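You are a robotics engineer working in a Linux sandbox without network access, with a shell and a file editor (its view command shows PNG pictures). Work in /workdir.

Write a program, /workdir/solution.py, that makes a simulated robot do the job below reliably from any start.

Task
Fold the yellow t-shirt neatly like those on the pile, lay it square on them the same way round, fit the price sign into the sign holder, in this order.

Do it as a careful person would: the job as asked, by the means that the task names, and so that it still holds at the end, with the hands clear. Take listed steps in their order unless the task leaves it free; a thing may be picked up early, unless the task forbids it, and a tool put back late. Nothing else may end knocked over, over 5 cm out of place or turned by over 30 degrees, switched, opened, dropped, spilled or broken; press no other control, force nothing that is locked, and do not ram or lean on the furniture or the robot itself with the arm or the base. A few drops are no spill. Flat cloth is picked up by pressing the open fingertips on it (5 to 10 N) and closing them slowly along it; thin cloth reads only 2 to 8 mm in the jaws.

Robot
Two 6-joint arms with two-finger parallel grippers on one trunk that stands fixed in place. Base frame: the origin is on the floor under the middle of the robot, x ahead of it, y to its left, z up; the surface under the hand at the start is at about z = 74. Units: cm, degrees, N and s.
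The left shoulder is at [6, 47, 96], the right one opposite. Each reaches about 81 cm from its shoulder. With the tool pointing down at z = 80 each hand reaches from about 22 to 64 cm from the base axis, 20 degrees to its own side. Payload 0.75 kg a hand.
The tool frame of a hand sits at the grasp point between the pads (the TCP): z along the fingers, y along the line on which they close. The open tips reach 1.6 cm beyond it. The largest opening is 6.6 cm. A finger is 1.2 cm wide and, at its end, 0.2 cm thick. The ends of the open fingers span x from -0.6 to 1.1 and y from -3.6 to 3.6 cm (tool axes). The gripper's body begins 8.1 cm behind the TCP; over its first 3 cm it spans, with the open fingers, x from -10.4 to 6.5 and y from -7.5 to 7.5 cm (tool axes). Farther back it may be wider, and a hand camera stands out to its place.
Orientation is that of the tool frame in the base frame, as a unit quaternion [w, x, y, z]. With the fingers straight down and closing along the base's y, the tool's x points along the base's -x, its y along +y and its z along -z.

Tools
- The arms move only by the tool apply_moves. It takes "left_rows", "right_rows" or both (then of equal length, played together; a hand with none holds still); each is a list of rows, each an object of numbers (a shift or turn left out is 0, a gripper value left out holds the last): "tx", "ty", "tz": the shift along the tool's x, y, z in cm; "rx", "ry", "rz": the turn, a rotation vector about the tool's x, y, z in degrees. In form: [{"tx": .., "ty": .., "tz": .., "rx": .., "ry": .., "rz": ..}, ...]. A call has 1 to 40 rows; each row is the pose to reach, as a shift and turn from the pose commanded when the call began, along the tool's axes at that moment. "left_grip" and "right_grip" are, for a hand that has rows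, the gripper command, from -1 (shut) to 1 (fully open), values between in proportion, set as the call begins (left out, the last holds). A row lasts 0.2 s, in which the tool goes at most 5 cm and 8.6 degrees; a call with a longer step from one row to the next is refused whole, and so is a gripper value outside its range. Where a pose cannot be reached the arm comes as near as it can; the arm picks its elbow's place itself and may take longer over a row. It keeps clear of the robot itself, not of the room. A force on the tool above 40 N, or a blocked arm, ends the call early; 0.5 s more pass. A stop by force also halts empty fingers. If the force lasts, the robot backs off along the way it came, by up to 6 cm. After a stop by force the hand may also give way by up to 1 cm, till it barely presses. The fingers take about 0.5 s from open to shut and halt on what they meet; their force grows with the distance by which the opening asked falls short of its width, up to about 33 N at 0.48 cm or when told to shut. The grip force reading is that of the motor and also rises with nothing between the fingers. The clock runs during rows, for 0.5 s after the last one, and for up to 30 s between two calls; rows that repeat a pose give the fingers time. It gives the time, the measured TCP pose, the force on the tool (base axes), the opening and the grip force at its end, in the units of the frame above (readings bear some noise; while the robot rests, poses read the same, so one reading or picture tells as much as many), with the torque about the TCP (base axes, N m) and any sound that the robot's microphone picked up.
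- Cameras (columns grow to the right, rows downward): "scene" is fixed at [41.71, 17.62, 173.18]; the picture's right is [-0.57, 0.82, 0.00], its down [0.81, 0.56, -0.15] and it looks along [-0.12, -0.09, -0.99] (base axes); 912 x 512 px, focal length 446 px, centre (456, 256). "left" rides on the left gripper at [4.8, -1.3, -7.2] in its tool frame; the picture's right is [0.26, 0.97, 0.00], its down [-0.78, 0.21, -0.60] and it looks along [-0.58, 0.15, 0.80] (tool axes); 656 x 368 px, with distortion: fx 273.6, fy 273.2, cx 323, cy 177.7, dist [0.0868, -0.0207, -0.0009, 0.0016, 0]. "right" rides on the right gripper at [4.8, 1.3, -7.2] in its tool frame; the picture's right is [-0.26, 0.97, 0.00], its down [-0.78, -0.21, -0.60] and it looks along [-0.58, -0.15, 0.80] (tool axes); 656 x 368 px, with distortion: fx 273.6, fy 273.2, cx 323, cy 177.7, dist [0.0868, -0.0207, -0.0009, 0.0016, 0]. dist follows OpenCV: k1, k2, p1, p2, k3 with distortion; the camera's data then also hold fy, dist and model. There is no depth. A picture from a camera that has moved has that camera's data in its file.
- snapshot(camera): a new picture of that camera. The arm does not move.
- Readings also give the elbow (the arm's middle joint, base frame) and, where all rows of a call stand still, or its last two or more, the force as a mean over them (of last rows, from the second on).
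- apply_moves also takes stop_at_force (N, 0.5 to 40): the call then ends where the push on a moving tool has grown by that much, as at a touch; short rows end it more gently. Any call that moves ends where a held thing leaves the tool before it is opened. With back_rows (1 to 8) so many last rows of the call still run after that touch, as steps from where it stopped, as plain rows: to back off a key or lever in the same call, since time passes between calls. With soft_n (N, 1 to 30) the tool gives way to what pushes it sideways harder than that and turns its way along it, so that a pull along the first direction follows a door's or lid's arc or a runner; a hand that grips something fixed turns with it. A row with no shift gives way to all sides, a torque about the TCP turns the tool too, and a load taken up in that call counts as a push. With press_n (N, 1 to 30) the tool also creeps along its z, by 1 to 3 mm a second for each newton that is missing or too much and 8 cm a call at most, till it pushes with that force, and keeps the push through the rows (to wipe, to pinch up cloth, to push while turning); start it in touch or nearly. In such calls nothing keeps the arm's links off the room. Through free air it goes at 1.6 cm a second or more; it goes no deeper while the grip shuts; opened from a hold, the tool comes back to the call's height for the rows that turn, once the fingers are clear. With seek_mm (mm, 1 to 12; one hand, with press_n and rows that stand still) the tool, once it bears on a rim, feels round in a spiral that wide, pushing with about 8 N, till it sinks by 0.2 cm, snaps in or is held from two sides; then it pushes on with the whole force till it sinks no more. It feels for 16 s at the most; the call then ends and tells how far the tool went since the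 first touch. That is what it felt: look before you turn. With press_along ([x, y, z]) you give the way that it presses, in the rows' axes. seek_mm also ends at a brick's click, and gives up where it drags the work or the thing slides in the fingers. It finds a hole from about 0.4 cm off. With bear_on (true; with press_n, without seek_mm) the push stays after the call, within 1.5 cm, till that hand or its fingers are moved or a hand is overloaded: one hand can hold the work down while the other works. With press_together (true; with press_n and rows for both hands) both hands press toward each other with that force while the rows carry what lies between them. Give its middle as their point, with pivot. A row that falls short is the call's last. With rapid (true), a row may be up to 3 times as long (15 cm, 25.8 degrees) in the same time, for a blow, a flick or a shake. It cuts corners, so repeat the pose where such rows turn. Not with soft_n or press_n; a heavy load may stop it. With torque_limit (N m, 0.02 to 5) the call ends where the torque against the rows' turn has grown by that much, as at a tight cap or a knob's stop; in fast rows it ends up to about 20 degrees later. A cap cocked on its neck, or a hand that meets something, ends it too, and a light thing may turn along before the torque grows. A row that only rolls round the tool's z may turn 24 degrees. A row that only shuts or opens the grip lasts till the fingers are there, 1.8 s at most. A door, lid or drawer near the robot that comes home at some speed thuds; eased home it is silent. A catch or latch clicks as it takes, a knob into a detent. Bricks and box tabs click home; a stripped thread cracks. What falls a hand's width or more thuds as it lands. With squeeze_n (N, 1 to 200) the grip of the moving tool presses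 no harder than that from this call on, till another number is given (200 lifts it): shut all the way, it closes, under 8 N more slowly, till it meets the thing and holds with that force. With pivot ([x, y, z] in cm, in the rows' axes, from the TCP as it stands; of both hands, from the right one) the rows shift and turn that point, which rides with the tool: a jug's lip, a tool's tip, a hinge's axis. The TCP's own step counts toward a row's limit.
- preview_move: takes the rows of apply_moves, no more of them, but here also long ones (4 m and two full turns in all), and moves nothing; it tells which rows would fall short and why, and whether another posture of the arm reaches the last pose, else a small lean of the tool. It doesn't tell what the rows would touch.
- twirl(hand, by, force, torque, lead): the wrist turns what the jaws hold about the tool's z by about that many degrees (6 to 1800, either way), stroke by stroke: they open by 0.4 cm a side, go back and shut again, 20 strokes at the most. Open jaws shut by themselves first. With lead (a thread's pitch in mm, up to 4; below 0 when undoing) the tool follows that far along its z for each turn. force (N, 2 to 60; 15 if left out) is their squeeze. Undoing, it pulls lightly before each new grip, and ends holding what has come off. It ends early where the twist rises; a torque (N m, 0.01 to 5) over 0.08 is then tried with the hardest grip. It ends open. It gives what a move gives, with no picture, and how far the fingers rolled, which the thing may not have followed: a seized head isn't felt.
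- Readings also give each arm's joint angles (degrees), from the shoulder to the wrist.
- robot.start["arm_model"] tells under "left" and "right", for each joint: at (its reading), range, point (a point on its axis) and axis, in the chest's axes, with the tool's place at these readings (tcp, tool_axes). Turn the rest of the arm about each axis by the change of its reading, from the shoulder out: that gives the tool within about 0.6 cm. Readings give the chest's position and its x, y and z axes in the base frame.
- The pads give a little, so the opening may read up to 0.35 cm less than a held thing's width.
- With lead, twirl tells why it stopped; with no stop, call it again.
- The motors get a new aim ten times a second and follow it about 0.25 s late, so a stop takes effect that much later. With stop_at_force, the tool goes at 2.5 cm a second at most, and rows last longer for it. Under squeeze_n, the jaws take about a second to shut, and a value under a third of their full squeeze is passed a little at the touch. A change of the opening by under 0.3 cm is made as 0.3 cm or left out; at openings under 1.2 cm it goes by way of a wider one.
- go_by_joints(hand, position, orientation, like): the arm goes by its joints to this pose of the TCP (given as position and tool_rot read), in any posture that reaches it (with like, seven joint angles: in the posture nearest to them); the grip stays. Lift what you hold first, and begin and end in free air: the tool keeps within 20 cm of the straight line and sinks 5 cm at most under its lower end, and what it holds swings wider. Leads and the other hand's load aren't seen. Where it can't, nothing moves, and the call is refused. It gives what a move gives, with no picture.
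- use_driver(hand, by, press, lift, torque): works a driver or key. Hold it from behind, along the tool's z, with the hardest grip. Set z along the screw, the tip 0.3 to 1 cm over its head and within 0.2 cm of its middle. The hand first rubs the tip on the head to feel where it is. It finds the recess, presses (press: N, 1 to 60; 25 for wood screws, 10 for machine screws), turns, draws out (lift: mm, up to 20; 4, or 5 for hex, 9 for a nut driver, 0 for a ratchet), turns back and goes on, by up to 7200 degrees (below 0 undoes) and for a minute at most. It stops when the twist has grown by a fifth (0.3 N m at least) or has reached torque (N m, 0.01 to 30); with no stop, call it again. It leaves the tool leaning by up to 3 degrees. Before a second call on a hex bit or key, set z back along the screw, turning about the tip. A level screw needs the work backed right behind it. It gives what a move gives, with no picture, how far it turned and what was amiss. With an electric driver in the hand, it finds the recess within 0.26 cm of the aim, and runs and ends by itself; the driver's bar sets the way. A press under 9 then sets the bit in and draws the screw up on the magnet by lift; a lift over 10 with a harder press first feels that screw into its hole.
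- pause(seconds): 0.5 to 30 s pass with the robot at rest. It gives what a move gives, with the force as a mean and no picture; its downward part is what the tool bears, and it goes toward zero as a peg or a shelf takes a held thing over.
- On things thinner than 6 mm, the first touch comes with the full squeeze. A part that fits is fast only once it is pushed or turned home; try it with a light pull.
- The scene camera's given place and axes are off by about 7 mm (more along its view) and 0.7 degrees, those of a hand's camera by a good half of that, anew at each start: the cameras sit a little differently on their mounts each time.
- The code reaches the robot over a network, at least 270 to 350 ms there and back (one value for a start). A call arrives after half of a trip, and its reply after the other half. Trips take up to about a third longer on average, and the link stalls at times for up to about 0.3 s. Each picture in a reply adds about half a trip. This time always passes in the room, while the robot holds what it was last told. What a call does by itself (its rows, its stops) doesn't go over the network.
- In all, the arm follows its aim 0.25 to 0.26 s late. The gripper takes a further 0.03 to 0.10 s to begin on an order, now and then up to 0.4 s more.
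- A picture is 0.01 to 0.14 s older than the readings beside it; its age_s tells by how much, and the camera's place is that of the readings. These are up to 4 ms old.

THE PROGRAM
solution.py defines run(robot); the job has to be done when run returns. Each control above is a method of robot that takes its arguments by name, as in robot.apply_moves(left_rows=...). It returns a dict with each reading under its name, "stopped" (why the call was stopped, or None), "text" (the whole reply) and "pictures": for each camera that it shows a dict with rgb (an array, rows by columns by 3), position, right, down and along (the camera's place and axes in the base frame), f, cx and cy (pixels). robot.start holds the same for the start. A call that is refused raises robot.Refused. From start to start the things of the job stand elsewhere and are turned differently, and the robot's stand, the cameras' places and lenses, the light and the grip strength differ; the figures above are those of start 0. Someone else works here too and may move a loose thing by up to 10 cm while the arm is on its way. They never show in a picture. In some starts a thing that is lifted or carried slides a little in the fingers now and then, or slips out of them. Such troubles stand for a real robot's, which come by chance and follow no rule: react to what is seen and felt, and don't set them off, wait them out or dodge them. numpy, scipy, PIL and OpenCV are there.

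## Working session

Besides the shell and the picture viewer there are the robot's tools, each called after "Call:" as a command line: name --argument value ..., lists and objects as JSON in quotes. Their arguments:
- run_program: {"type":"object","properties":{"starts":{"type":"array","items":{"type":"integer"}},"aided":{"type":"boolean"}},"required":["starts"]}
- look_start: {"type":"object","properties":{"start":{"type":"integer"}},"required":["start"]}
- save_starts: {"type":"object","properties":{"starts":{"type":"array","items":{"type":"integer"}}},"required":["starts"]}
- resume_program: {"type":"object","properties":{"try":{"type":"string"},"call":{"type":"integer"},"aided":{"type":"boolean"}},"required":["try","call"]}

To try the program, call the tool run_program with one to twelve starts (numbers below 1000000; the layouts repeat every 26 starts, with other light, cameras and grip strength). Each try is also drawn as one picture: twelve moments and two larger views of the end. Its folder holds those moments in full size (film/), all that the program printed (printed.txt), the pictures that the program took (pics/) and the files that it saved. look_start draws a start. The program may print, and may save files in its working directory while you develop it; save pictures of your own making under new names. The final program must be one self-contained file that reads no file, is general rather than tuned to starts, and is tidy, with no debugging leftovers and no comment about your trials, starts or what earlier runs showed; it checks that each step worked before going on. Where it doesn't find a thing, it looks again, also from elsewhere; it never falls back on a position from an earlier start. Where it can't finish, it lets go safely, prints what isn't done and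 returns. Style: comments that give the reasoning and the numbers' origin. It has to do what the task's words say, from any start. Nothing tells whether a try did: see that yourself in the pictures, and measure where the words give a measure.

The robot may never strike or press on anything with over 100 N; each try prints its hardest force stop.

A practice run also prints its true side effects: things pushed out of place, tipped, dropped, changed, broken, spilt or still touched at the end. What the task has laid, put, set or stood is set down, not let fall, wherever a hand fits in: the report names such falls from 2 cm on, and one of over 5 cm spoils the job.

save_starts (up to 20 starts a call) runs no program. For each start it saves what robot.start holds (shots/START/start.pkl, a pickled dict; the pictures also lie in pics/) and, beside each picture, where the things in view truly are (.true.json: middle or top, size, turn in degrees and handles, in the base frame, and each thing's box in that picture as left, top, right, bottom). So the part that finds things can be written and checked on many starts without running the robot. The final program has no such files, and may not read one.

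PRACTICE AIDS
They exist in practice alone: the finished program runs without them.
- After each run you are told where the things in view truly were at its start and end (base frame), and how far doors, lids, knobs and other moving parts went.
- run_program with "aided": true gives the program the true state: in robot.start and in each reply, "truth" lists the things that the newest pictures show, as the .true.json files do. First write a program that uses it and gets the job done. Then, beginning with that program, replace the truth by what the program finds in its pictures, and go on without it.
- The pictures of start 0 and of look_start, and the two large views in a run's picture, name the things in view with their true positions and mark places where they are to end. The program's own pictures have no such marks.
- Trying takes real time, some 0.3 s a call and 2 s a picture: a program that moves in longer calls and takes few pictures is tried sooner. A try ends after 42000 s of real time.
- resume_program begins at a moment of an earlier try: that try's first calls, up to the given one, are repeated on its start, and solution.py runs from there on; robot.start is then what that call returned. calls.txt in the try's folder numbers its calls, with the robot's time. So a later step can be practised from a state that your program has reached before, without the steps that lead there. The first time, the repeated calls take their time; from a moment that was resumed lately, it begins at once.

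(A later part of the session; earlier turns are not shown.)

View /workdir/view/a.jpg

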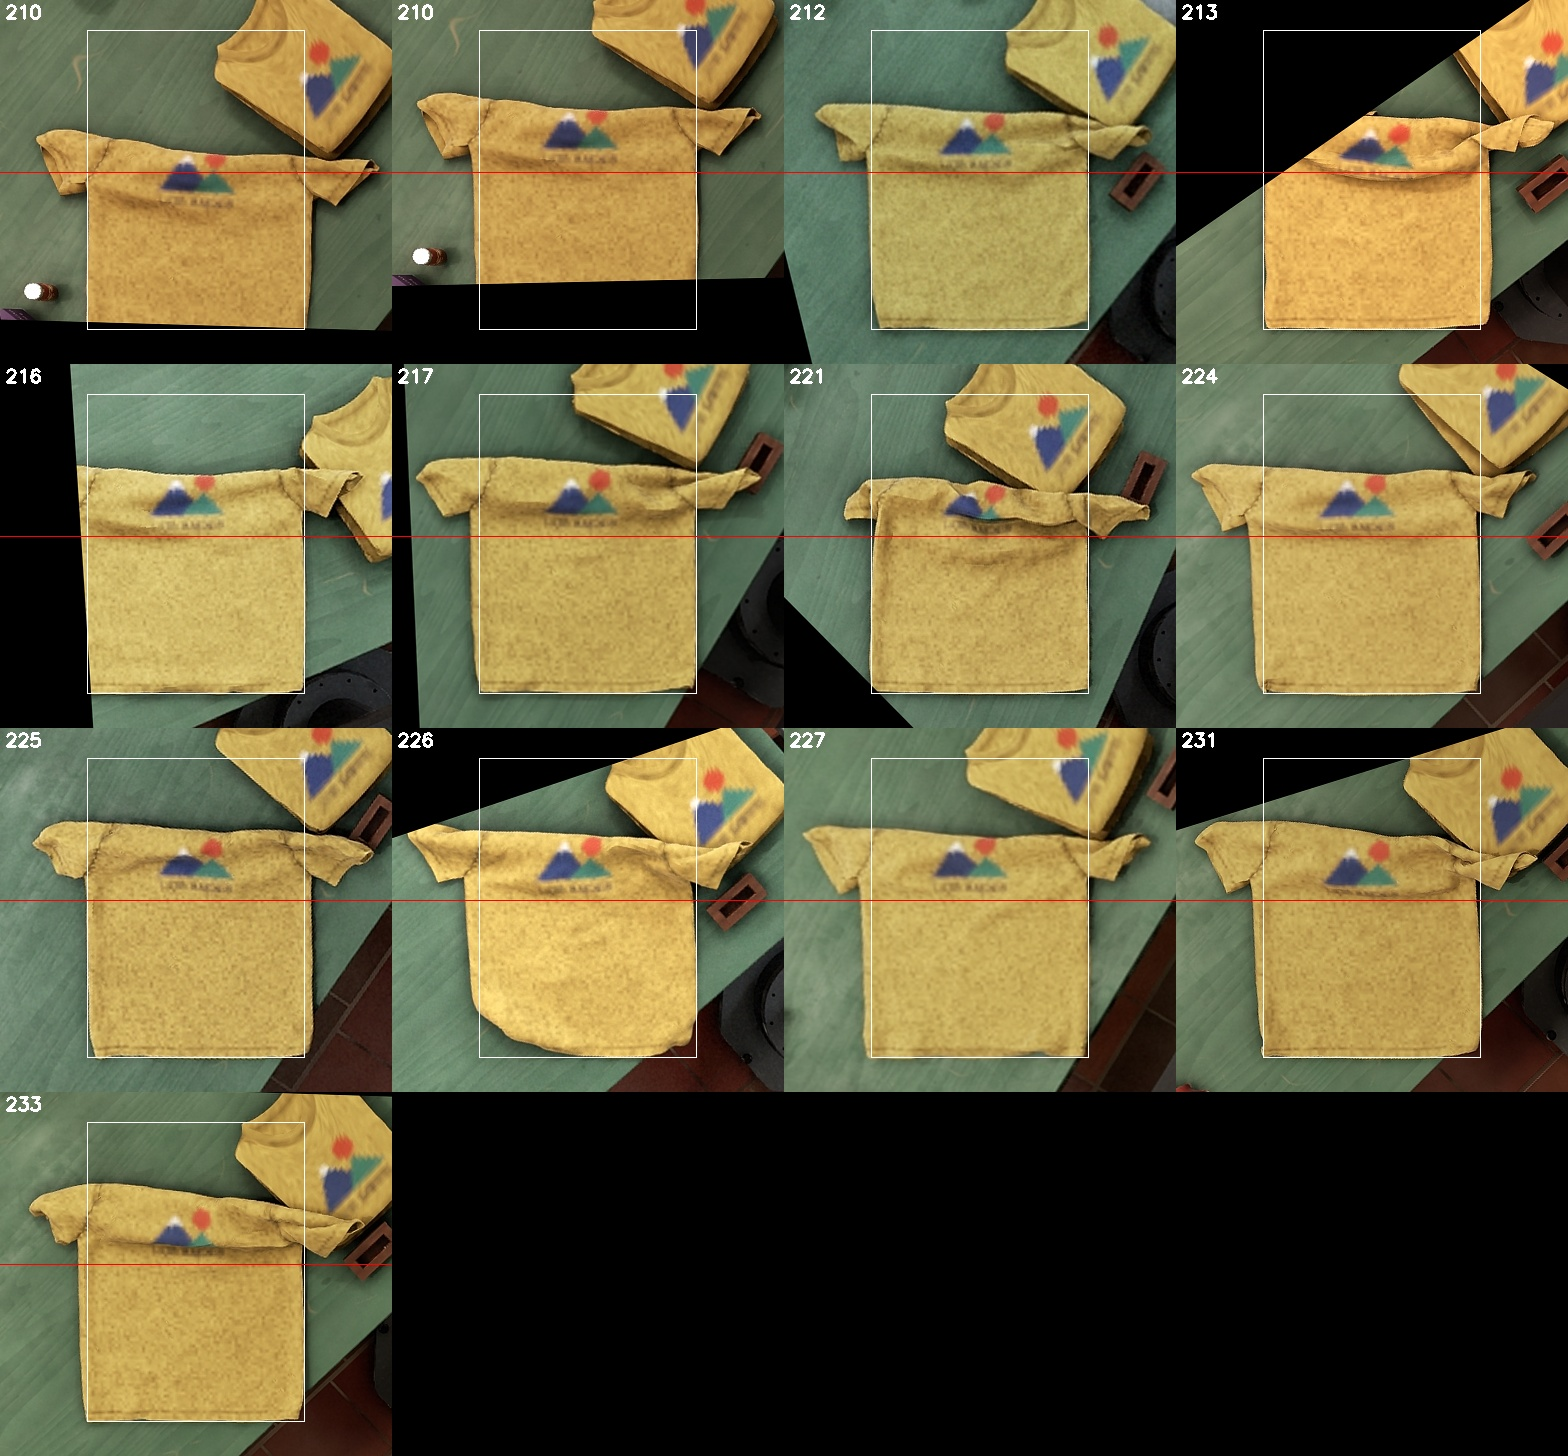

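```bash
cd /workdir && ls && wc -l src/*.py
```

```text
dev
final.sh
mk.sh
pics
runs
shots
solution.py
src
start0
view
    60 src/dev.py
   119 src/p1.py
   296 src/p2.py
   471 src/p3.py
   242 src/p4.py
   566 src/p5.py
   224 src/p6.py
  1978 total
```

```bash
cd /workdir && cat src/p5.py
```

```text
# ---------------------------------------------------------------- the job

SIDES = {"left": 1, "right": -1}


class Grip(NamedTuple):
    """A pinch of cloth: where, the hand's heading, the jaws' opening, the shift for another try,
    the least tilt of the hand, its roll, which lowers the finger on its right, and how thick
    a good hold reads at least."""
    spot: np.ndarray
    heading: float
    jaws: float
    shift: np.ndarray
    tilt: float = 0.0
    roll: float = 0.0
    thick: float = HELD


class Job:
    def __init__(self, robot):
        self.robot, self.arms = robot, Arms(robot)
        self.camera_error = ()
        self.mounts = {hand: np.zeros(3) for hand in HANDS}      # the hand cameras' errors
        self.room = self.home = self.last_view = None
        self.heap_moved = False
        self.taken_at = {}          # for each hand that holds something, the pose it took it in

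    # ------------------------------------------------------------ looking

    def picture(self, camera):
        return self.robot.snapshot(camera=camera)["pictures"][camera]

    def scene(self):
        return View(self.picture("scene"), *self.camera_error)

    def hand_view(self, hand):
        picture = self.picture(hand)
        (read, read_turn), (true, true_turn) = self.arms.reading(hand), self.arms.pose(hand)
        turn, lens = true_turn * read_turn.inv(), np.array(picture["position"]) - read
        return View(picture, true + turn.apply(lens) + true_turn.apply(self.mounts[hand]) - read - lens, turn)

    def views(self, *spots):
        """The scene with the hands out of it; then, if more is asked for, each spot from a hand."""
        self.arms.park()
        self.last_view = self.scene()
        yield self.last_view
        for spot in spots:
            hand = min(HANDS, key=lambda hand: distance(hand, spot))
            # The camera sees past the fingers best some 20 cm ahead of a hand held this high.
            out = way(bearing(hand, spot)) * max(distance(hand, spot) - 20, 24)
            self.arms.go(hand, radial(hand, at(SHOULDER[hand] + out, 112), 10), jaws=6.6, hold=2)
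            view = self.hand_view(hand)
            self.arms.park()
            yield view

    def search(self, finder, *spots):
        return next((found for found in map(finder, self.views(*spots)) if found is not None), None)

    def find(self, what, finder, *spots):
        found = self.search(finder, *spots)
        if found is None:
            raise Trouble(f"the {what} is not to be seen")
        return found

    def disturbed(self):
        """Whether there now is cloth where the last look showed bare table: someone has moved it."""
        bare = ndimage.binary_erosion(Chart.of(self.last_view, "table", TABLE) > 0.5, iterations=3)
        view = self.scene()
        # The darkest sides of the arms may take on any hue.
        area = np.sum(bare & (Chart.of(view, "cloth", TABLE) > 0.5) & (Chart.of(view, "light", TABLE) > -0.5)) * Chart.STEP ** 2
        log('DISTURBED', area)  #DEV
        return area > 12

    def calibrate(self):
        """Show the shut fingertips to the scene camera, to make arms and camera agree."""
        arms, picture = self.arms, self.picture("scene")
        empty, sightings = View(picture), []
        # Wrists bent down and up by turns, which tells the forearm's error from the waist's.
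        for count, (z, dx, dy, least) in enumerate([(104, 8, 10, 30), (104, -4, 10, 30), (94, -4, 10, 85), (94, 8, 10, 85),
                                                    (98, 2, 14, 85), (108, 2, 7, 60)]):
            if count >= 4 and all(sum(seen[0] == hand for seen in sightings) >= 3 for hand in HANDS):
                break
            axis = empty.axes[2]
            middle = np.clip(empty.position + axis * (z - empty.position[2]) / axis[2], (36, -6, z), (46, 12, z))
            poses = {}
            for hand, side in SIDES.items():
                point = middle + vec(dx, dy * side, 0)
                # Seen from less than 60 degrees off its length, the gripper hides its fingertips.
                tilts = [tilt for tilt in range(least, 90, 5)
                         if aim(bearing(hand, point), tilt).apply(UP) @ unit(point - empty.position) < 0.5]
                poses[hand] = leaned(hand, point, aim(bearing(hand, point), min(tilts, default=90)))
            arms.move({hand: [pose] for hand, pose in poses.items()}, dict.fromkeys(HANDS, 0), hold=2)
            view = self.scene()
            for hand in HANDS:
                point, turn = arms.reading(hand)
                tip = point + TIP * turn.apply(UP)
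                offset = fingertip_offset(view, empty, tip, turn.apply(UP))
                if offset is not None:
                    sightings.append((hand, (point, turn), view.project(tip + offset)))
        self.camera_error, errors = fit_errors(picture, sightings)
        log('CAL', len(sightings), self.camera_error[0], self.camera_error[1].as_rotvec(degrees=True), *errors.values())  #DEV
        for hand in HANDS:
            arms.set_errors(hand, errors[hand])

    def calibrate_hand_camera(self, hand, *spots):
        """Show a hand's camera its own open fingers, with the table behind them."""
        for spot in spots:
            self.arms.go(hand, radial(hand, at(spot, 93)), jaws=6.6, hold=2)
            error = mount_error(View(self.picture(hand)), *self.arms.reading(hand))
            if error is not None:
                self.mounts[hand] = error
                return

    def survey(self):
        """Find the holder, the sign and the pile, and map the table."""
        self.arms.park()
        self.calibrate()
        ahead = [vec(x, y, 0) for x in (40, 60) for y in (-15, 15)]
        holder = self.find("sign holder", find_holder, *ahead)
        sign = self.find("sign", lambda view: find_sign(view, holder), holder(-10), holder(-10, -12), holder(10))
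        self.home = self.find("pile", find_pile, *ahead[::-1])
        self.room = Room(self.last_view, holder, sign, self.home)
        self.calibrate_hand_camera("right", holder(-8, -3), holder(-14, -8), holder(0, 0), holder(-14, 0))
        log('SURVEY', holder, sign, self.home, 'edge', self.room.edge)  #DEV

    def check_things(self):
        """Note where pile and sign are in the last view, in case someone has moved them."""
        room, view = self.room, self.last_view
        room.sign, pile = find_sign(view, room.holder) or room.sign, find_pile(view, room.pile)
        if pile and not pile.near(room.pile, 1.5, 8):
            log('PILE MOVED', room.pile, pile)  #DEV
            self.home = Place(self.home.origin + pile.origin - room.pile.origin,
                              self.home.heading + pile.heading - room.pile.heading)
            room.pile = pile

    def hover(self, points):
        """Bring the hands over these points. False if things were moved since the last look."""
        self.arms.move({hand: [radial(hand, at(point, 93))] for hand, point in points.items()})
        return not self.disturbed()

    def look_again(self):
        next(self.views())
        self.check_things()

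    # ------------------------------------------------------------ the pile

    def drag(self, hand, start, shift, turn, jaws):
        """Press the open fingertips on something and draw it along by friction, turning it."""
        arms, heading = self.arms, bearing(hand, start + shift / 2)
        shift = shift + 0.6 * unit(shift)         # the soft arm ends about that short
        steps = [(start + shift * share, heading + turn * (share - 0.5)) for share in np.linspace(0, 1, 7)]
        tilt = next((tilt for tilt in range(10, 47, 3) if all(posture(hand, *touching(*step, tilt))[0] > 1 for step in steps)), 47)
        poses = [touching(*step, tilt) for step in steps]
        arms.touch_down({hand: poses[0]}, {hand: jaws})
        arms.press(hand, 8)
        off = arms.aimed[hand][0] - poses[0][0]
        arms.go(hand, *[(point + off, rotation) for point, rotation in poses[1:]], step=1, hold=1, **arms.pressing(hand, 8))
        arms.lift([hand], 8)

    def bring_pile(self):
        """Draw the pile to where both hands reach it."""
        room = self.room
        for count in range(5):
            _, stroke = room.plan(self.home)
            log('PLAN', _, stroke)  #DEV
            if stroke is None:
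                return
            if self.hover({stroke.hand: stroke.start}):
                self.drag(stroke.hand, at(stroke.start, PILE_TOP), stroke.shift, stroke.pile.heading - room.pile.heading, 6.6)
                room.pile = self.find("pile", lambda view: find_pile(view, stroke.pile), stroke.pile.origin)
                log('PILE want', stroke.pile, 'got', room.pile, room.lay_cost(room.pile.origin, room.pile.heading))  #DEV
                if room.lay_cost(room.pile.origin, room.pile.heading) < 2.5 + 1.5 * count and room.return_cost(self.home) < 10:
                    return
            else:
                self.look_again()
        # At this cost the hands fall short by 3 cm.
        if room.lay_cost(room.pile.origin, room.pile.heading) > 35:
            raise Trouble("the pile does not come within reach")

    def push_pile(self):
        """Push the pile homeward by its lowest shirt; pressing on top would only shift the new one."""
        arms, room = self.arms, self.room
        if self.home.near(room.pile, *MAY_STAY) or room.push_home(self.home) is None:
            return
        rim = room.pile.to_base(Likeness.POINTS)
        stack = self.find("pile", lambda view: Likeness(view, room.pile) if view.sees(rim).mean() > 0.55 else None, room.pile.origin)
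        for _ in range(8):
            stroke = None if self.home.near(room.pile, *MAY_STAY) else room.push_home(self.home)
            if stroke is None:
                break
            log('PUSH', stroke)  #DEV
            hand, along = stroke.hand, unit(stroke.shift)
            length = np.linalg.norm(stroke.shift) + 0.5      # the soft arm ends about that short
            points = [at(stroke.start + along * s, TABLE + 1.3) for s in (*np.linspace(-RUN_UP, length, 5), length - 2.5)]
            poses = [touching(point, *level(hand, point, stroke.heading, 25)) for point in points]
            if self.hover({hand: points[0]}):
                arms.go(hand, leaned(hand, poses[0][0] + UP * 9, poses[0][1]), jaws=0)
                arms.go(hand, (poses[0][0] + UP * 7 - at(arms.lag(hand), 0), poses[0][1]))
                arms.go(hand, (arms.aimed[hand][0] - UP * 7, poses[0][1]), step=2)
                lag = arms.lag(hand)
                arms.go(hand, *[(point - lag, turn) for point, turn in poses], step=1)
                arms.lift([hand], 10)
            room.pile = self.find("pile", lambda view: stack.find(view, stroke.pile), stroke.pile.origin)
            log('PILE want', stroke.pile, 'got', room.pile, 'home', self.home)  #DEV

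    def return_pile(self):
        self.push_pile()
        if not self.home.near(self.room.pile, 4.5, 28):
            raise Trouble("the pile cannot be pushed home")

    # ------------------------------------------------------------ the shirt

    def find_shirt(self):
        """The points that the loose shirt covers, from a view that shows all of it."""
        def whole(view):
            cloth = loose_cloth(view, self.room.pile)
            return cloth if cloth is not None and whole_in_view(view, cloth) else None

        self.look_again()
        part = loose_cloth(self.last_view, self.room.pile)
        if part is not None and whole_in_view(self.last_view, part):
            return part
        spots = [] if part is None else [part.mean(0)]
        return self.find("shirt", whole, *spots, vec(52, 35, 0), vec(42, 22, 0), vec(60, 20, 0))

    def slide_heap(self, middle, spots, goal):
        """Slide the heap by its top till the right sleeve's spot is at the goal, the other left of it."""
        arms = self.arms
        turn = Rot.from_euler("z", wrap(80 - heading_of(spots["left"] - spots["right"])), degrees=True)
        point, lean = radial("left", at(middle, TABLE + 2.6))
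        arms.go("left", (point + UP * 6, lean), (point, lean), jaws=6.6, step=3)
        arms.set_jaws({"left": 0})
        end = leaned("left", at(goal + turn.apply(middle - spots["right"]), TABLE + 3.5), turn * aim(bearing("left", point)))
        for _ in range(3):                        # the loose folds give, which the robot reports as a loss
            if arms.go("left", end, step=3):
                break
        arms.set_jaws({"left": 4.3})
        arms.lift(["left"], 14)

    def tow(self, spot, goal):
        """Draw a sleeve's end over the table with the left hand."""
        self.pinch({"left": Grip(spot, bearing("left", spot), 4, -1.2 * way(bearing("left", spot)))})
        turn = self.arms.aimed["left"][1]
        self.carry({"left": [leaned("left", at(point, TABLE + 3.5), turn) for point in (spot, goal)]}, step=2)
        self.release(["left"], 3)

    def place_heap(self, pile):
        """Get the heap clear of a pile at that place, and both sleeves' ends within reach. Gives these."""
        for count in range(5):
            cloth = self.find_shirt()
            # As first found, the right cuff stands open, and its top seems to stick out farthest.
            room, (right, left) = self.room.with_things(pile=pile), sleeve_ends(cloth, 0 if self.heap_moved else -25)
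            # A fold of the heap lies on the left sleeve, from 2 cm behind its end on.
            ends = Place(left, heading_of(left - right) - 90)
            spots = {"right": right + 1.5 * ends.left, "left": ends(0.5, -1.2)}
            spare, goal = min(room.pinch_room(hand, spot) for hand, spot in spots.items()), room.heap_place()
            miss = np.linalg.norm(spots["right"] - goal)
            log('HEAP', len(cloth) / 16, cloth.mean(0), *spots.values(), spare, room.to_pile(cloth).min(), goal)  #DEV
            spots = self.cheat(spots, cloth)  #DEV
            if (spare > -0.7 * count and room.to_pile(cloth).min() > -count) or miss < 2:
                return spots
            if self.heap_moved and room.pinch_room("left", spots["right"]) > -2 and miss < 16:
                if self.hover({"left": spots["right"]}):
                    self.tow(spots["right"], goal)
            elif self.hover({"left": cloth.mean(0)}):
                self.slide_heap(cloth.mean(0), spots, goal)
                self.heap_moved = True
        raise Trouble("the shirt's sleeves do not come within reach")

    def pinch(self, grips):
        """Press the open fingertips on the cloth and shut them along it, hand after hand.
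        Gives the headings that the hands came to have."""
        arms, headings = self.arms, {}
        for count in range(4):
            poses = {}
            for hand, grip in grips.items():
                spot = at(grip.spot, self.room.height(grip.spot) + 0.3)
                headings[hand], tilt = level(hand, spot, grip.heading, grip.tilt)
                poses[hand] = swung(touching(spot, headings[hand], tilt), spot, way(headings[hand]), grip.roll)
< truncated lines 282-319 >
...0]) > 7 for hand, poses in routes.items()):
            raise Trouble("the arms do not get through with the shirt")

    def lead(self, stages, pose):
        """Carry cloth through stages, each a point for each hand's fingertips. What a hand misses
        at one stage is made up for at the next, so that both keep level with each other."""
        arms, extra = self.arms, dict.fromkeys(HANDS, 0)
        for stage in stages:
            self.carry({hand: [pose(hand, point + extra[hand])] for hand, point in stage.items()}, step=2.5)
            extra = {hand: np.clip(extra[hand] + point - arms.tip(hand), -3.5, 3.5) for hand, point in stage.items()}
            log('   miss', *[arms.tip(hand) - point for hand, point in stage.items()])  #DEV
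            self.peek()  #DEV

    def release(self, hands, jaws):
        self.arms.set_jaws(dict.fromkeys(hands, jaws))
        self.arms.lift(hands, 9, step=3)
        self.taken_at.clear()

    def leave_fold(self, outward):
        """Let go of a fold so that the open fingers stroke it flat as they leave it."""
        arms = self.arms
        arms.set_jaws(dict.fromkeys(HANDS, 2.5))
        arms.move({hand: [leaned(hand, point + 3.5 * outward + 0.9 * UP, turn, 0)] for hand, (point, turn) in arms.aimed.items()}, step=1.5)
        self.release(HANDS, 2.5)

    def let_go(self):
        """Put whatever is held back where it was taken, and clear the hands."""
        arms = self.arms
        held = {hand: pose for hand, pose in self.taken_at.items()
                if arms.opening(hand) > HELD and arms.reply[hand + "_grip_force"] > 2}
        if held:
            arms.move({hand: [leaned(hand, at(point, max(arms.pose(hand)[0][2], point[2] + 5)), turn)]
                       for hand, (point, turn) in held.items()}, step=3)
            arms.move({hand: [(point + UP, turn)] for hand, (point, turn) in held.items()}, step=2, stop_at_force=15)
            self.release(list(held), 6.6)
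        arms.park()

    def lift_heap(self):
        """Take the heap by both sleeves' ends, and draw them out of it."""
        for _ in range(4):
            spots = self.place_heap(self.room.pile)
            if self.hover(spots):
                break
        across = unit(spots["left"] - spots["right"])
        self.pinch({hand: Grip(spots[hand], heading_of(across), 4, -0.7 * side * across) for hand, side in SIDES.items()})
        # The heap's bulk lies on the shoulders, and would wrap round them if they were lifted
        # straight up. Drawn ahead, low and taut, they come out from under it. The right hand has
        # to clear the pile.
        line = Place(spots["left"], -12)
        span = np.linalg.norm(spots["left"] - spots["right"])
        self.carry({"left": [carrying("left", line(ahead, 0, z), 15) for ahead, z in ((1, 79), (8, 82), (18, 88), (18, 96))],
                    "right": [carrying("right", line(ahead, -width, z), 15)
                              for ahead, width, z in ((1, span, 87), (8, span / 2 + 18, 89), (18, 42, 91), (18, 43, 96))]}, step=3)

    def lift_sleeves(self, hem):
        """Take the shirt up again by its sleeves, where they were laid. Gives half the hands' span."""
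        room, spots = self.room, {}
        for hand, side in SIDES.items():
            sleeve = hem.to_base(combinations(np.arange(23, 35, 0.5), SPREAD_FROM[1] + side * np.arange(14, SLEEVE - 0.5, 0.5), [TABLE]))

            def end(view):
                # Well within the cloth, as far out as there is room for a pinch, and near the hands' line.
                solid = np.all([view.sample("cloth", sleeve + way(heading)) > 0.5 for heading in range(0, 360, 60)], 0)
                points = sleeve[solid & (room.pinch_room(hand, sleeve) > -2)]
                own = hem.to_own(points)
                return points[(side * own[:, 1] - 0.2 * np.abs(own[:, 0] - 28.5)).argmax()] if len(points) > 8 else None

            spots[hand] = self.find(f"shirt's {hand} sleeve", end, sleeve.mean(0))
        log('SLEEVES', *[hem.to_own(spot) for spot in spots.values()])  #DEV
        self.hover(spots)
        self.pinch({hand: Grip(spots[hand], hem.heading + 90, 4, -0.7 * side * hem.left) for hand, side in SIDES.items()})
        self.carry({hand: [carrying(hand, at(spot, 96), 15)] for hand, spot in spots.items()}, step=3)
        return np.linalg.norm(spots["left"] - spots["right"]) / 2

    def shake_out(self, hem, half_span):
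        """Shake the shirt out as it hangs by its sleeves, and lay it down face up, its hem there."""
        arms, room, middle = self.arms, self.room, Place(hem(*SPREAD_FROM), hem.heading)

        def routes(*path):
            points = {hand: [middle(ahead, half_span * side, z) for ahead, z in path] for hand, side in SIDES.items()}
            return {hand: [carrying(hand, at(point, max(point[2], room.height(point, 3) + 4)), 15) for point in points[hand]]
                    for hand in HANDS}

        self.carry(routes((12, 117)))
        arms.play(routes(*[(ahead, 117) for ahead in (16, 18, 14, 9, 6, 10, 15, 18, 14, 10, 7, 5, 4, 3)]), rapid=True)
        self.carry(routes((0, 115)), hold=5)
        # The hem hangs 26 to 33 cm under the hands. It has to land early in either case, for cloth
        # that is still slack at the end falls back over the chest in a roll.
        self.carry(routes((-3, 109), (-1.5, 106), (1.5, 99.5), (9, 94), (26, 83), (29.5, 80)), step=3)
        self.release(HANDS, 4)

    def over_seams(self, line):
        """Bring the hands over the side seams of the shirt that should lie at about that line.
        Gives the line as it is seen; None if the shirt doesn't lie flat."""
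        for _ in range(5):
            line = self.search(lambda view: find_flat(view, line), line(-10))
            if line is None:
                break
            self.check_things()
            spots = {hand: line(0, SEAM * side) for hand, side in SIDES.items()}
            beyond = distance("right", spots["right"]) - 70
            if beyond > 2:
                shift = -line.left * (beyond + 1)
                if self.hover({"left": spots["right"]}):
                    self.tow(spots["right"], spots["right"] + shift)
                    line = Place(line.origin + shift, line.heading)
            elif self.hover(spots):
                return line
        return None

    def spread_and_double(self):
        """Spread the shirt out and double it. It is spread anew if it doesn't come to lie flat, and
        put back where it was taken if a hand loses it."""
        hem = None
        for _ in range(6):
            try:
                if hem is None:
                    self.lift_heap()
                    _, place = self.room.flat_place()
                    log('FLAT PLAN', place)  #DEV
                    self.shake_out(place, SLEEVE)
                    hem = place
                line = self.over_seams(Place(hem(HALF), hem.heading))
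                if line:
                    return self.double(line)
                self.shake_out(hem, self.lift_sleeves(hem))
            except Slip:
                log('SLIP')  #DEV
                self.let_go()
        raise Trouble("the shirt does not lie spread out")

    def double(self, line):
        """Lift the shirt by its side seams, at that line across it, and lay it down doubled."""
        room = self.room
        # The left hand creeps ahead by 0.5 cm as it presses. Front and back together read 0.24 cm or
        # more; if it holds the front alone, the back sags and draws the left side into a pleat.
        headings = self.pinch({"left": Grip(line(-0.5, SEAM + 0.3), line.heading + 90, 3.5, -0.3 * line.ahead, thick=0.225),
                               "right": Grip(line(0, 0.3 - SEAM), line.heading + 90, 3.5, 0.4 * line.left, thick=0.16)})
        fold = Place(room.pile(*DOUBLED), room.pile.heading)
        log('DOUBLED PLAN', fold, room.pile)  #DEV

        def pose(hand, point, place=fold):
            # The hands turn with the shirt, lest they curl its sides.
            return carrying(hand, point, 35, headings[hand] + place.heading - line.heading - bearing(hand, point))

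        def stages(place, *path):
            # The left side comes down beside the pile.
            return [{hand: place(along, SEAM * side + 0.3, PILE_TOP + z - 2.5 * (hand == "left")) for hand, side in SIDES.items()}
                    for along, z in path]

        # Both halves must hang free, although a rising arm trails by 5 cm.
        self.carry({hand: [pose(hand, stage[hand], line) for stage in stages(line, (3, 11), (6, 34))] for hand in HANDS}, step=3.5)
        self.carry({hand: [pose(hand, point)] for hand, point in stages(fold, (TRAIL, 32))[0].items()}, step=3.5, hold=3)
        self.lead(stages(fold, (TRAIL, 26), (TRAIL, 20), (TRAIL - 6, 16), (12, 9.5), (5.5, 4), (3, 2.3), (0.8, 1.8)), pose)
        self.leave_fold(-fold.ahead)
        return fold

    def has_hem(self, fold):
        """Raise the right hand in an arc about the left one. If it holds the hem as well as the
        shoulder, that draws the hem's left corner in, and bare table shows where it lay."""
        arms = self.arms
        point, turn = arms.aimed["right"]
        corner = fold.to_base(combinations(np.arange(17, 25, 0.25), np.arange(9, 20, 0.25), [TABLE]))
        corner = corner[self.last_view.sample("cloth", corner) > 0.5]
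        self.carry({"right": [leaned("right", point + UP * z - fold.ahead * back, turn) for z, back in ((5, 0.5), (10, 2))]}, step=2.5)
        bared = np.sum(self.scene().sample("table", corner) > 0.5) / 16
        log('HEM', len(corner) / 16, bared, arms.opening("right"), arms.pose("right")[0] - point)  #DEV
        # Where the corner is out of view, the thickness tells: the shoulder alone reads 0.33 at most.
        if bared > 3 if len(corner) > 400 else arms.opening("right") > 0.35:
            return True
        self.carry({"right": [(point + UP * z - fold.ahead * back, turn) for z, back in ((4, 0.5), (0.6, 0))]}, step=2)
        return False

    def take_crease(self, fold):
        """Pinch the doubled shirt at both ends of its right crease. Gives how far along the pile
        each hand has to set its pinch down, and the hands' headings."""
        arms, pile = self.arms, self.room.pile
        for _ in range(4):
            fold = self.search(lambda view: find_doubled(view, fold), fold(11))
            if fold is None:
                raise Trouble("the shirt does not lie neatly doubled")
            neck = Place(fold(NECK), fold.heading)
            neck = find_collar(self.last_view, neck, PILE_TOP + 1.4) or neck
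            # The left hand's fingers would slide off the pile's end.
            inset = max(NEAR_PINCH, -9.7 - pile.to_own(fold.origin)[0])
            spots = {"right": neck(FAR_PINCH - NECK, -CREASE), "left": fold(inset, -CREASE)}
            if self.hover(spots):
                break
        # The jaws close across the crease, which forms it. Fingers that both rest on the top sheets
        # leave the hem behind; so the right hand is turned and rolled till one bears on the hem.
        # The other one keeps 1 cm clear of the collar, which it would drag along.
        far = Grip(spots["right"], fold.heading + 33, 5.4, -1.2 * fold.ahead, 35, 6)
        # A thin hold at the fold lets the lower half sag into a pleat.
        near = Grip(spots["left"], fold.heading - 15, 4, 0.6 * fold.ahead, 45, thick=0.235)
        headings = self.pinch({"right": far, "left": near})
        spots = {hand: arms.tip(hand) for hand in HANDS}
        log('HELD AT', *[fold.to_own(self.arms.tip(hand)) for hand in HANDS], *[pile.to_own(self.arms.tip(hand)) for hand in HANDS], headings)  #DEV
        for ahead, left in ((0.5, -0.5), (-0.9, -1), (1.2, -0.8)):
            if self.has_hem(fold):
                break
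            arms.set_jaws({"right": far.jaws})
            headings.update(self.pinch({"right": far._replace(spot=far.spot + ahead * fold.ahead + left * fold.left)}))
            spots["right"] = arms.tip("right")
        # The doubled shirt lies about 0.5 cm short of its place.
        return {hand: pile.to_own(spot)[0] + 0.5 for hand, spot in spots.items()}, headings

    def lay(self, along, headings):
        """Hang the doubled shirt from its right crease and lay it on the pile in a Z."""
        pile, near = self.room.pile, self.arms.tip("left")
        # A hand that twisted would pleat the cloth. Both only lean, away from each other; the left
        # one keeps the nearer to its arm's plane the more the arm is stretched, lest the forearm roll over.
        aside = 6 + 30 * ramp(distance("left", near), 72, 60)
        leans = {"left": 50 * way(max(headings["left"] - 45, bearing("left", near) - aside) - 90),
                 "right": 35 * way(headings["right"] - 5 - 90)}

        def pose(hand, point):
            return leaned(hand, carrying(hand, point)[0], Rot.from_rotvec(leans[hand], degrees=True) * aim(headings[hand]))

        def stages(*path):
            # The fold's end hangs lower and farther right than the collar's. The left hand makes up
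            # for that, which swings the lower edge toward it; so both hands keep ahead while high.
            extra = {"left": vec(1.6, 0.6, 1.0), "right": vec(1.6, 0, 0)}
            return [{hand: pile(*vec(along[hand], left, PILE_TOP + z) + extra[hand] * ramp(z, 2, 10.8)) for hand in HANDS}
                    for left, z in path]

        self.carry({hand: [pose(hand, at(self.arms.tip(hand), PILE_TOP + 13))] for hand in HANDS}, step=2.5, hold=1)
        self.carry({hand: [pose(hand, stage[hand]) for stage in stages((-1, 25), (-6.5, 38))] for hand in HANDS}, step=3.5, hold=2)
        # The left sleeve and flap go down leftward, and are drawn on a little, which smooths them.
        self.lead(stages((-6.5, 33), (-6.5, 27.5), (-1.5, 22.2), (3, 17.3), (7, 17.3), (11, 17.3), (10.6, 13.2))
                  # The front goes back over them, while the right flap trails under it.
                  + stages((8, 12.3), (4, 10), (-3, 5), (-5.9, 2.9), (-5.9, 2.9)), pose)
        self.leave_fold(-pile.left)

    def fold_shirt(self):
        room = self.room
        cost, stroke = room.plan(self.home)
        # The sign is moved out of the way if that helps much, or at all when room is scarce.
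        if room.with_things(sign=room.sign_aside()).plan(self.home)[0] < cost - (4 if cost < 20 else 0.5):
            self.stand_sign_aside(self.pick_sign())
            cost, stroke = room.plan(self.home)
        if stroke:
            self.place_heap(stroke.pile)
        self.bring_pile()
        self.lay(*self.take_crease(self.spread_and_double()))
        state(self, 'laid', room.pile)  #DEV
        self.inspect()  #DEV
        if not self.search(lambda view: packet_is_neat(view, room.pile) or None, room.pile.origin):
            raise Trouble("the shirt does not lie neatly folded and square on the pile")
```

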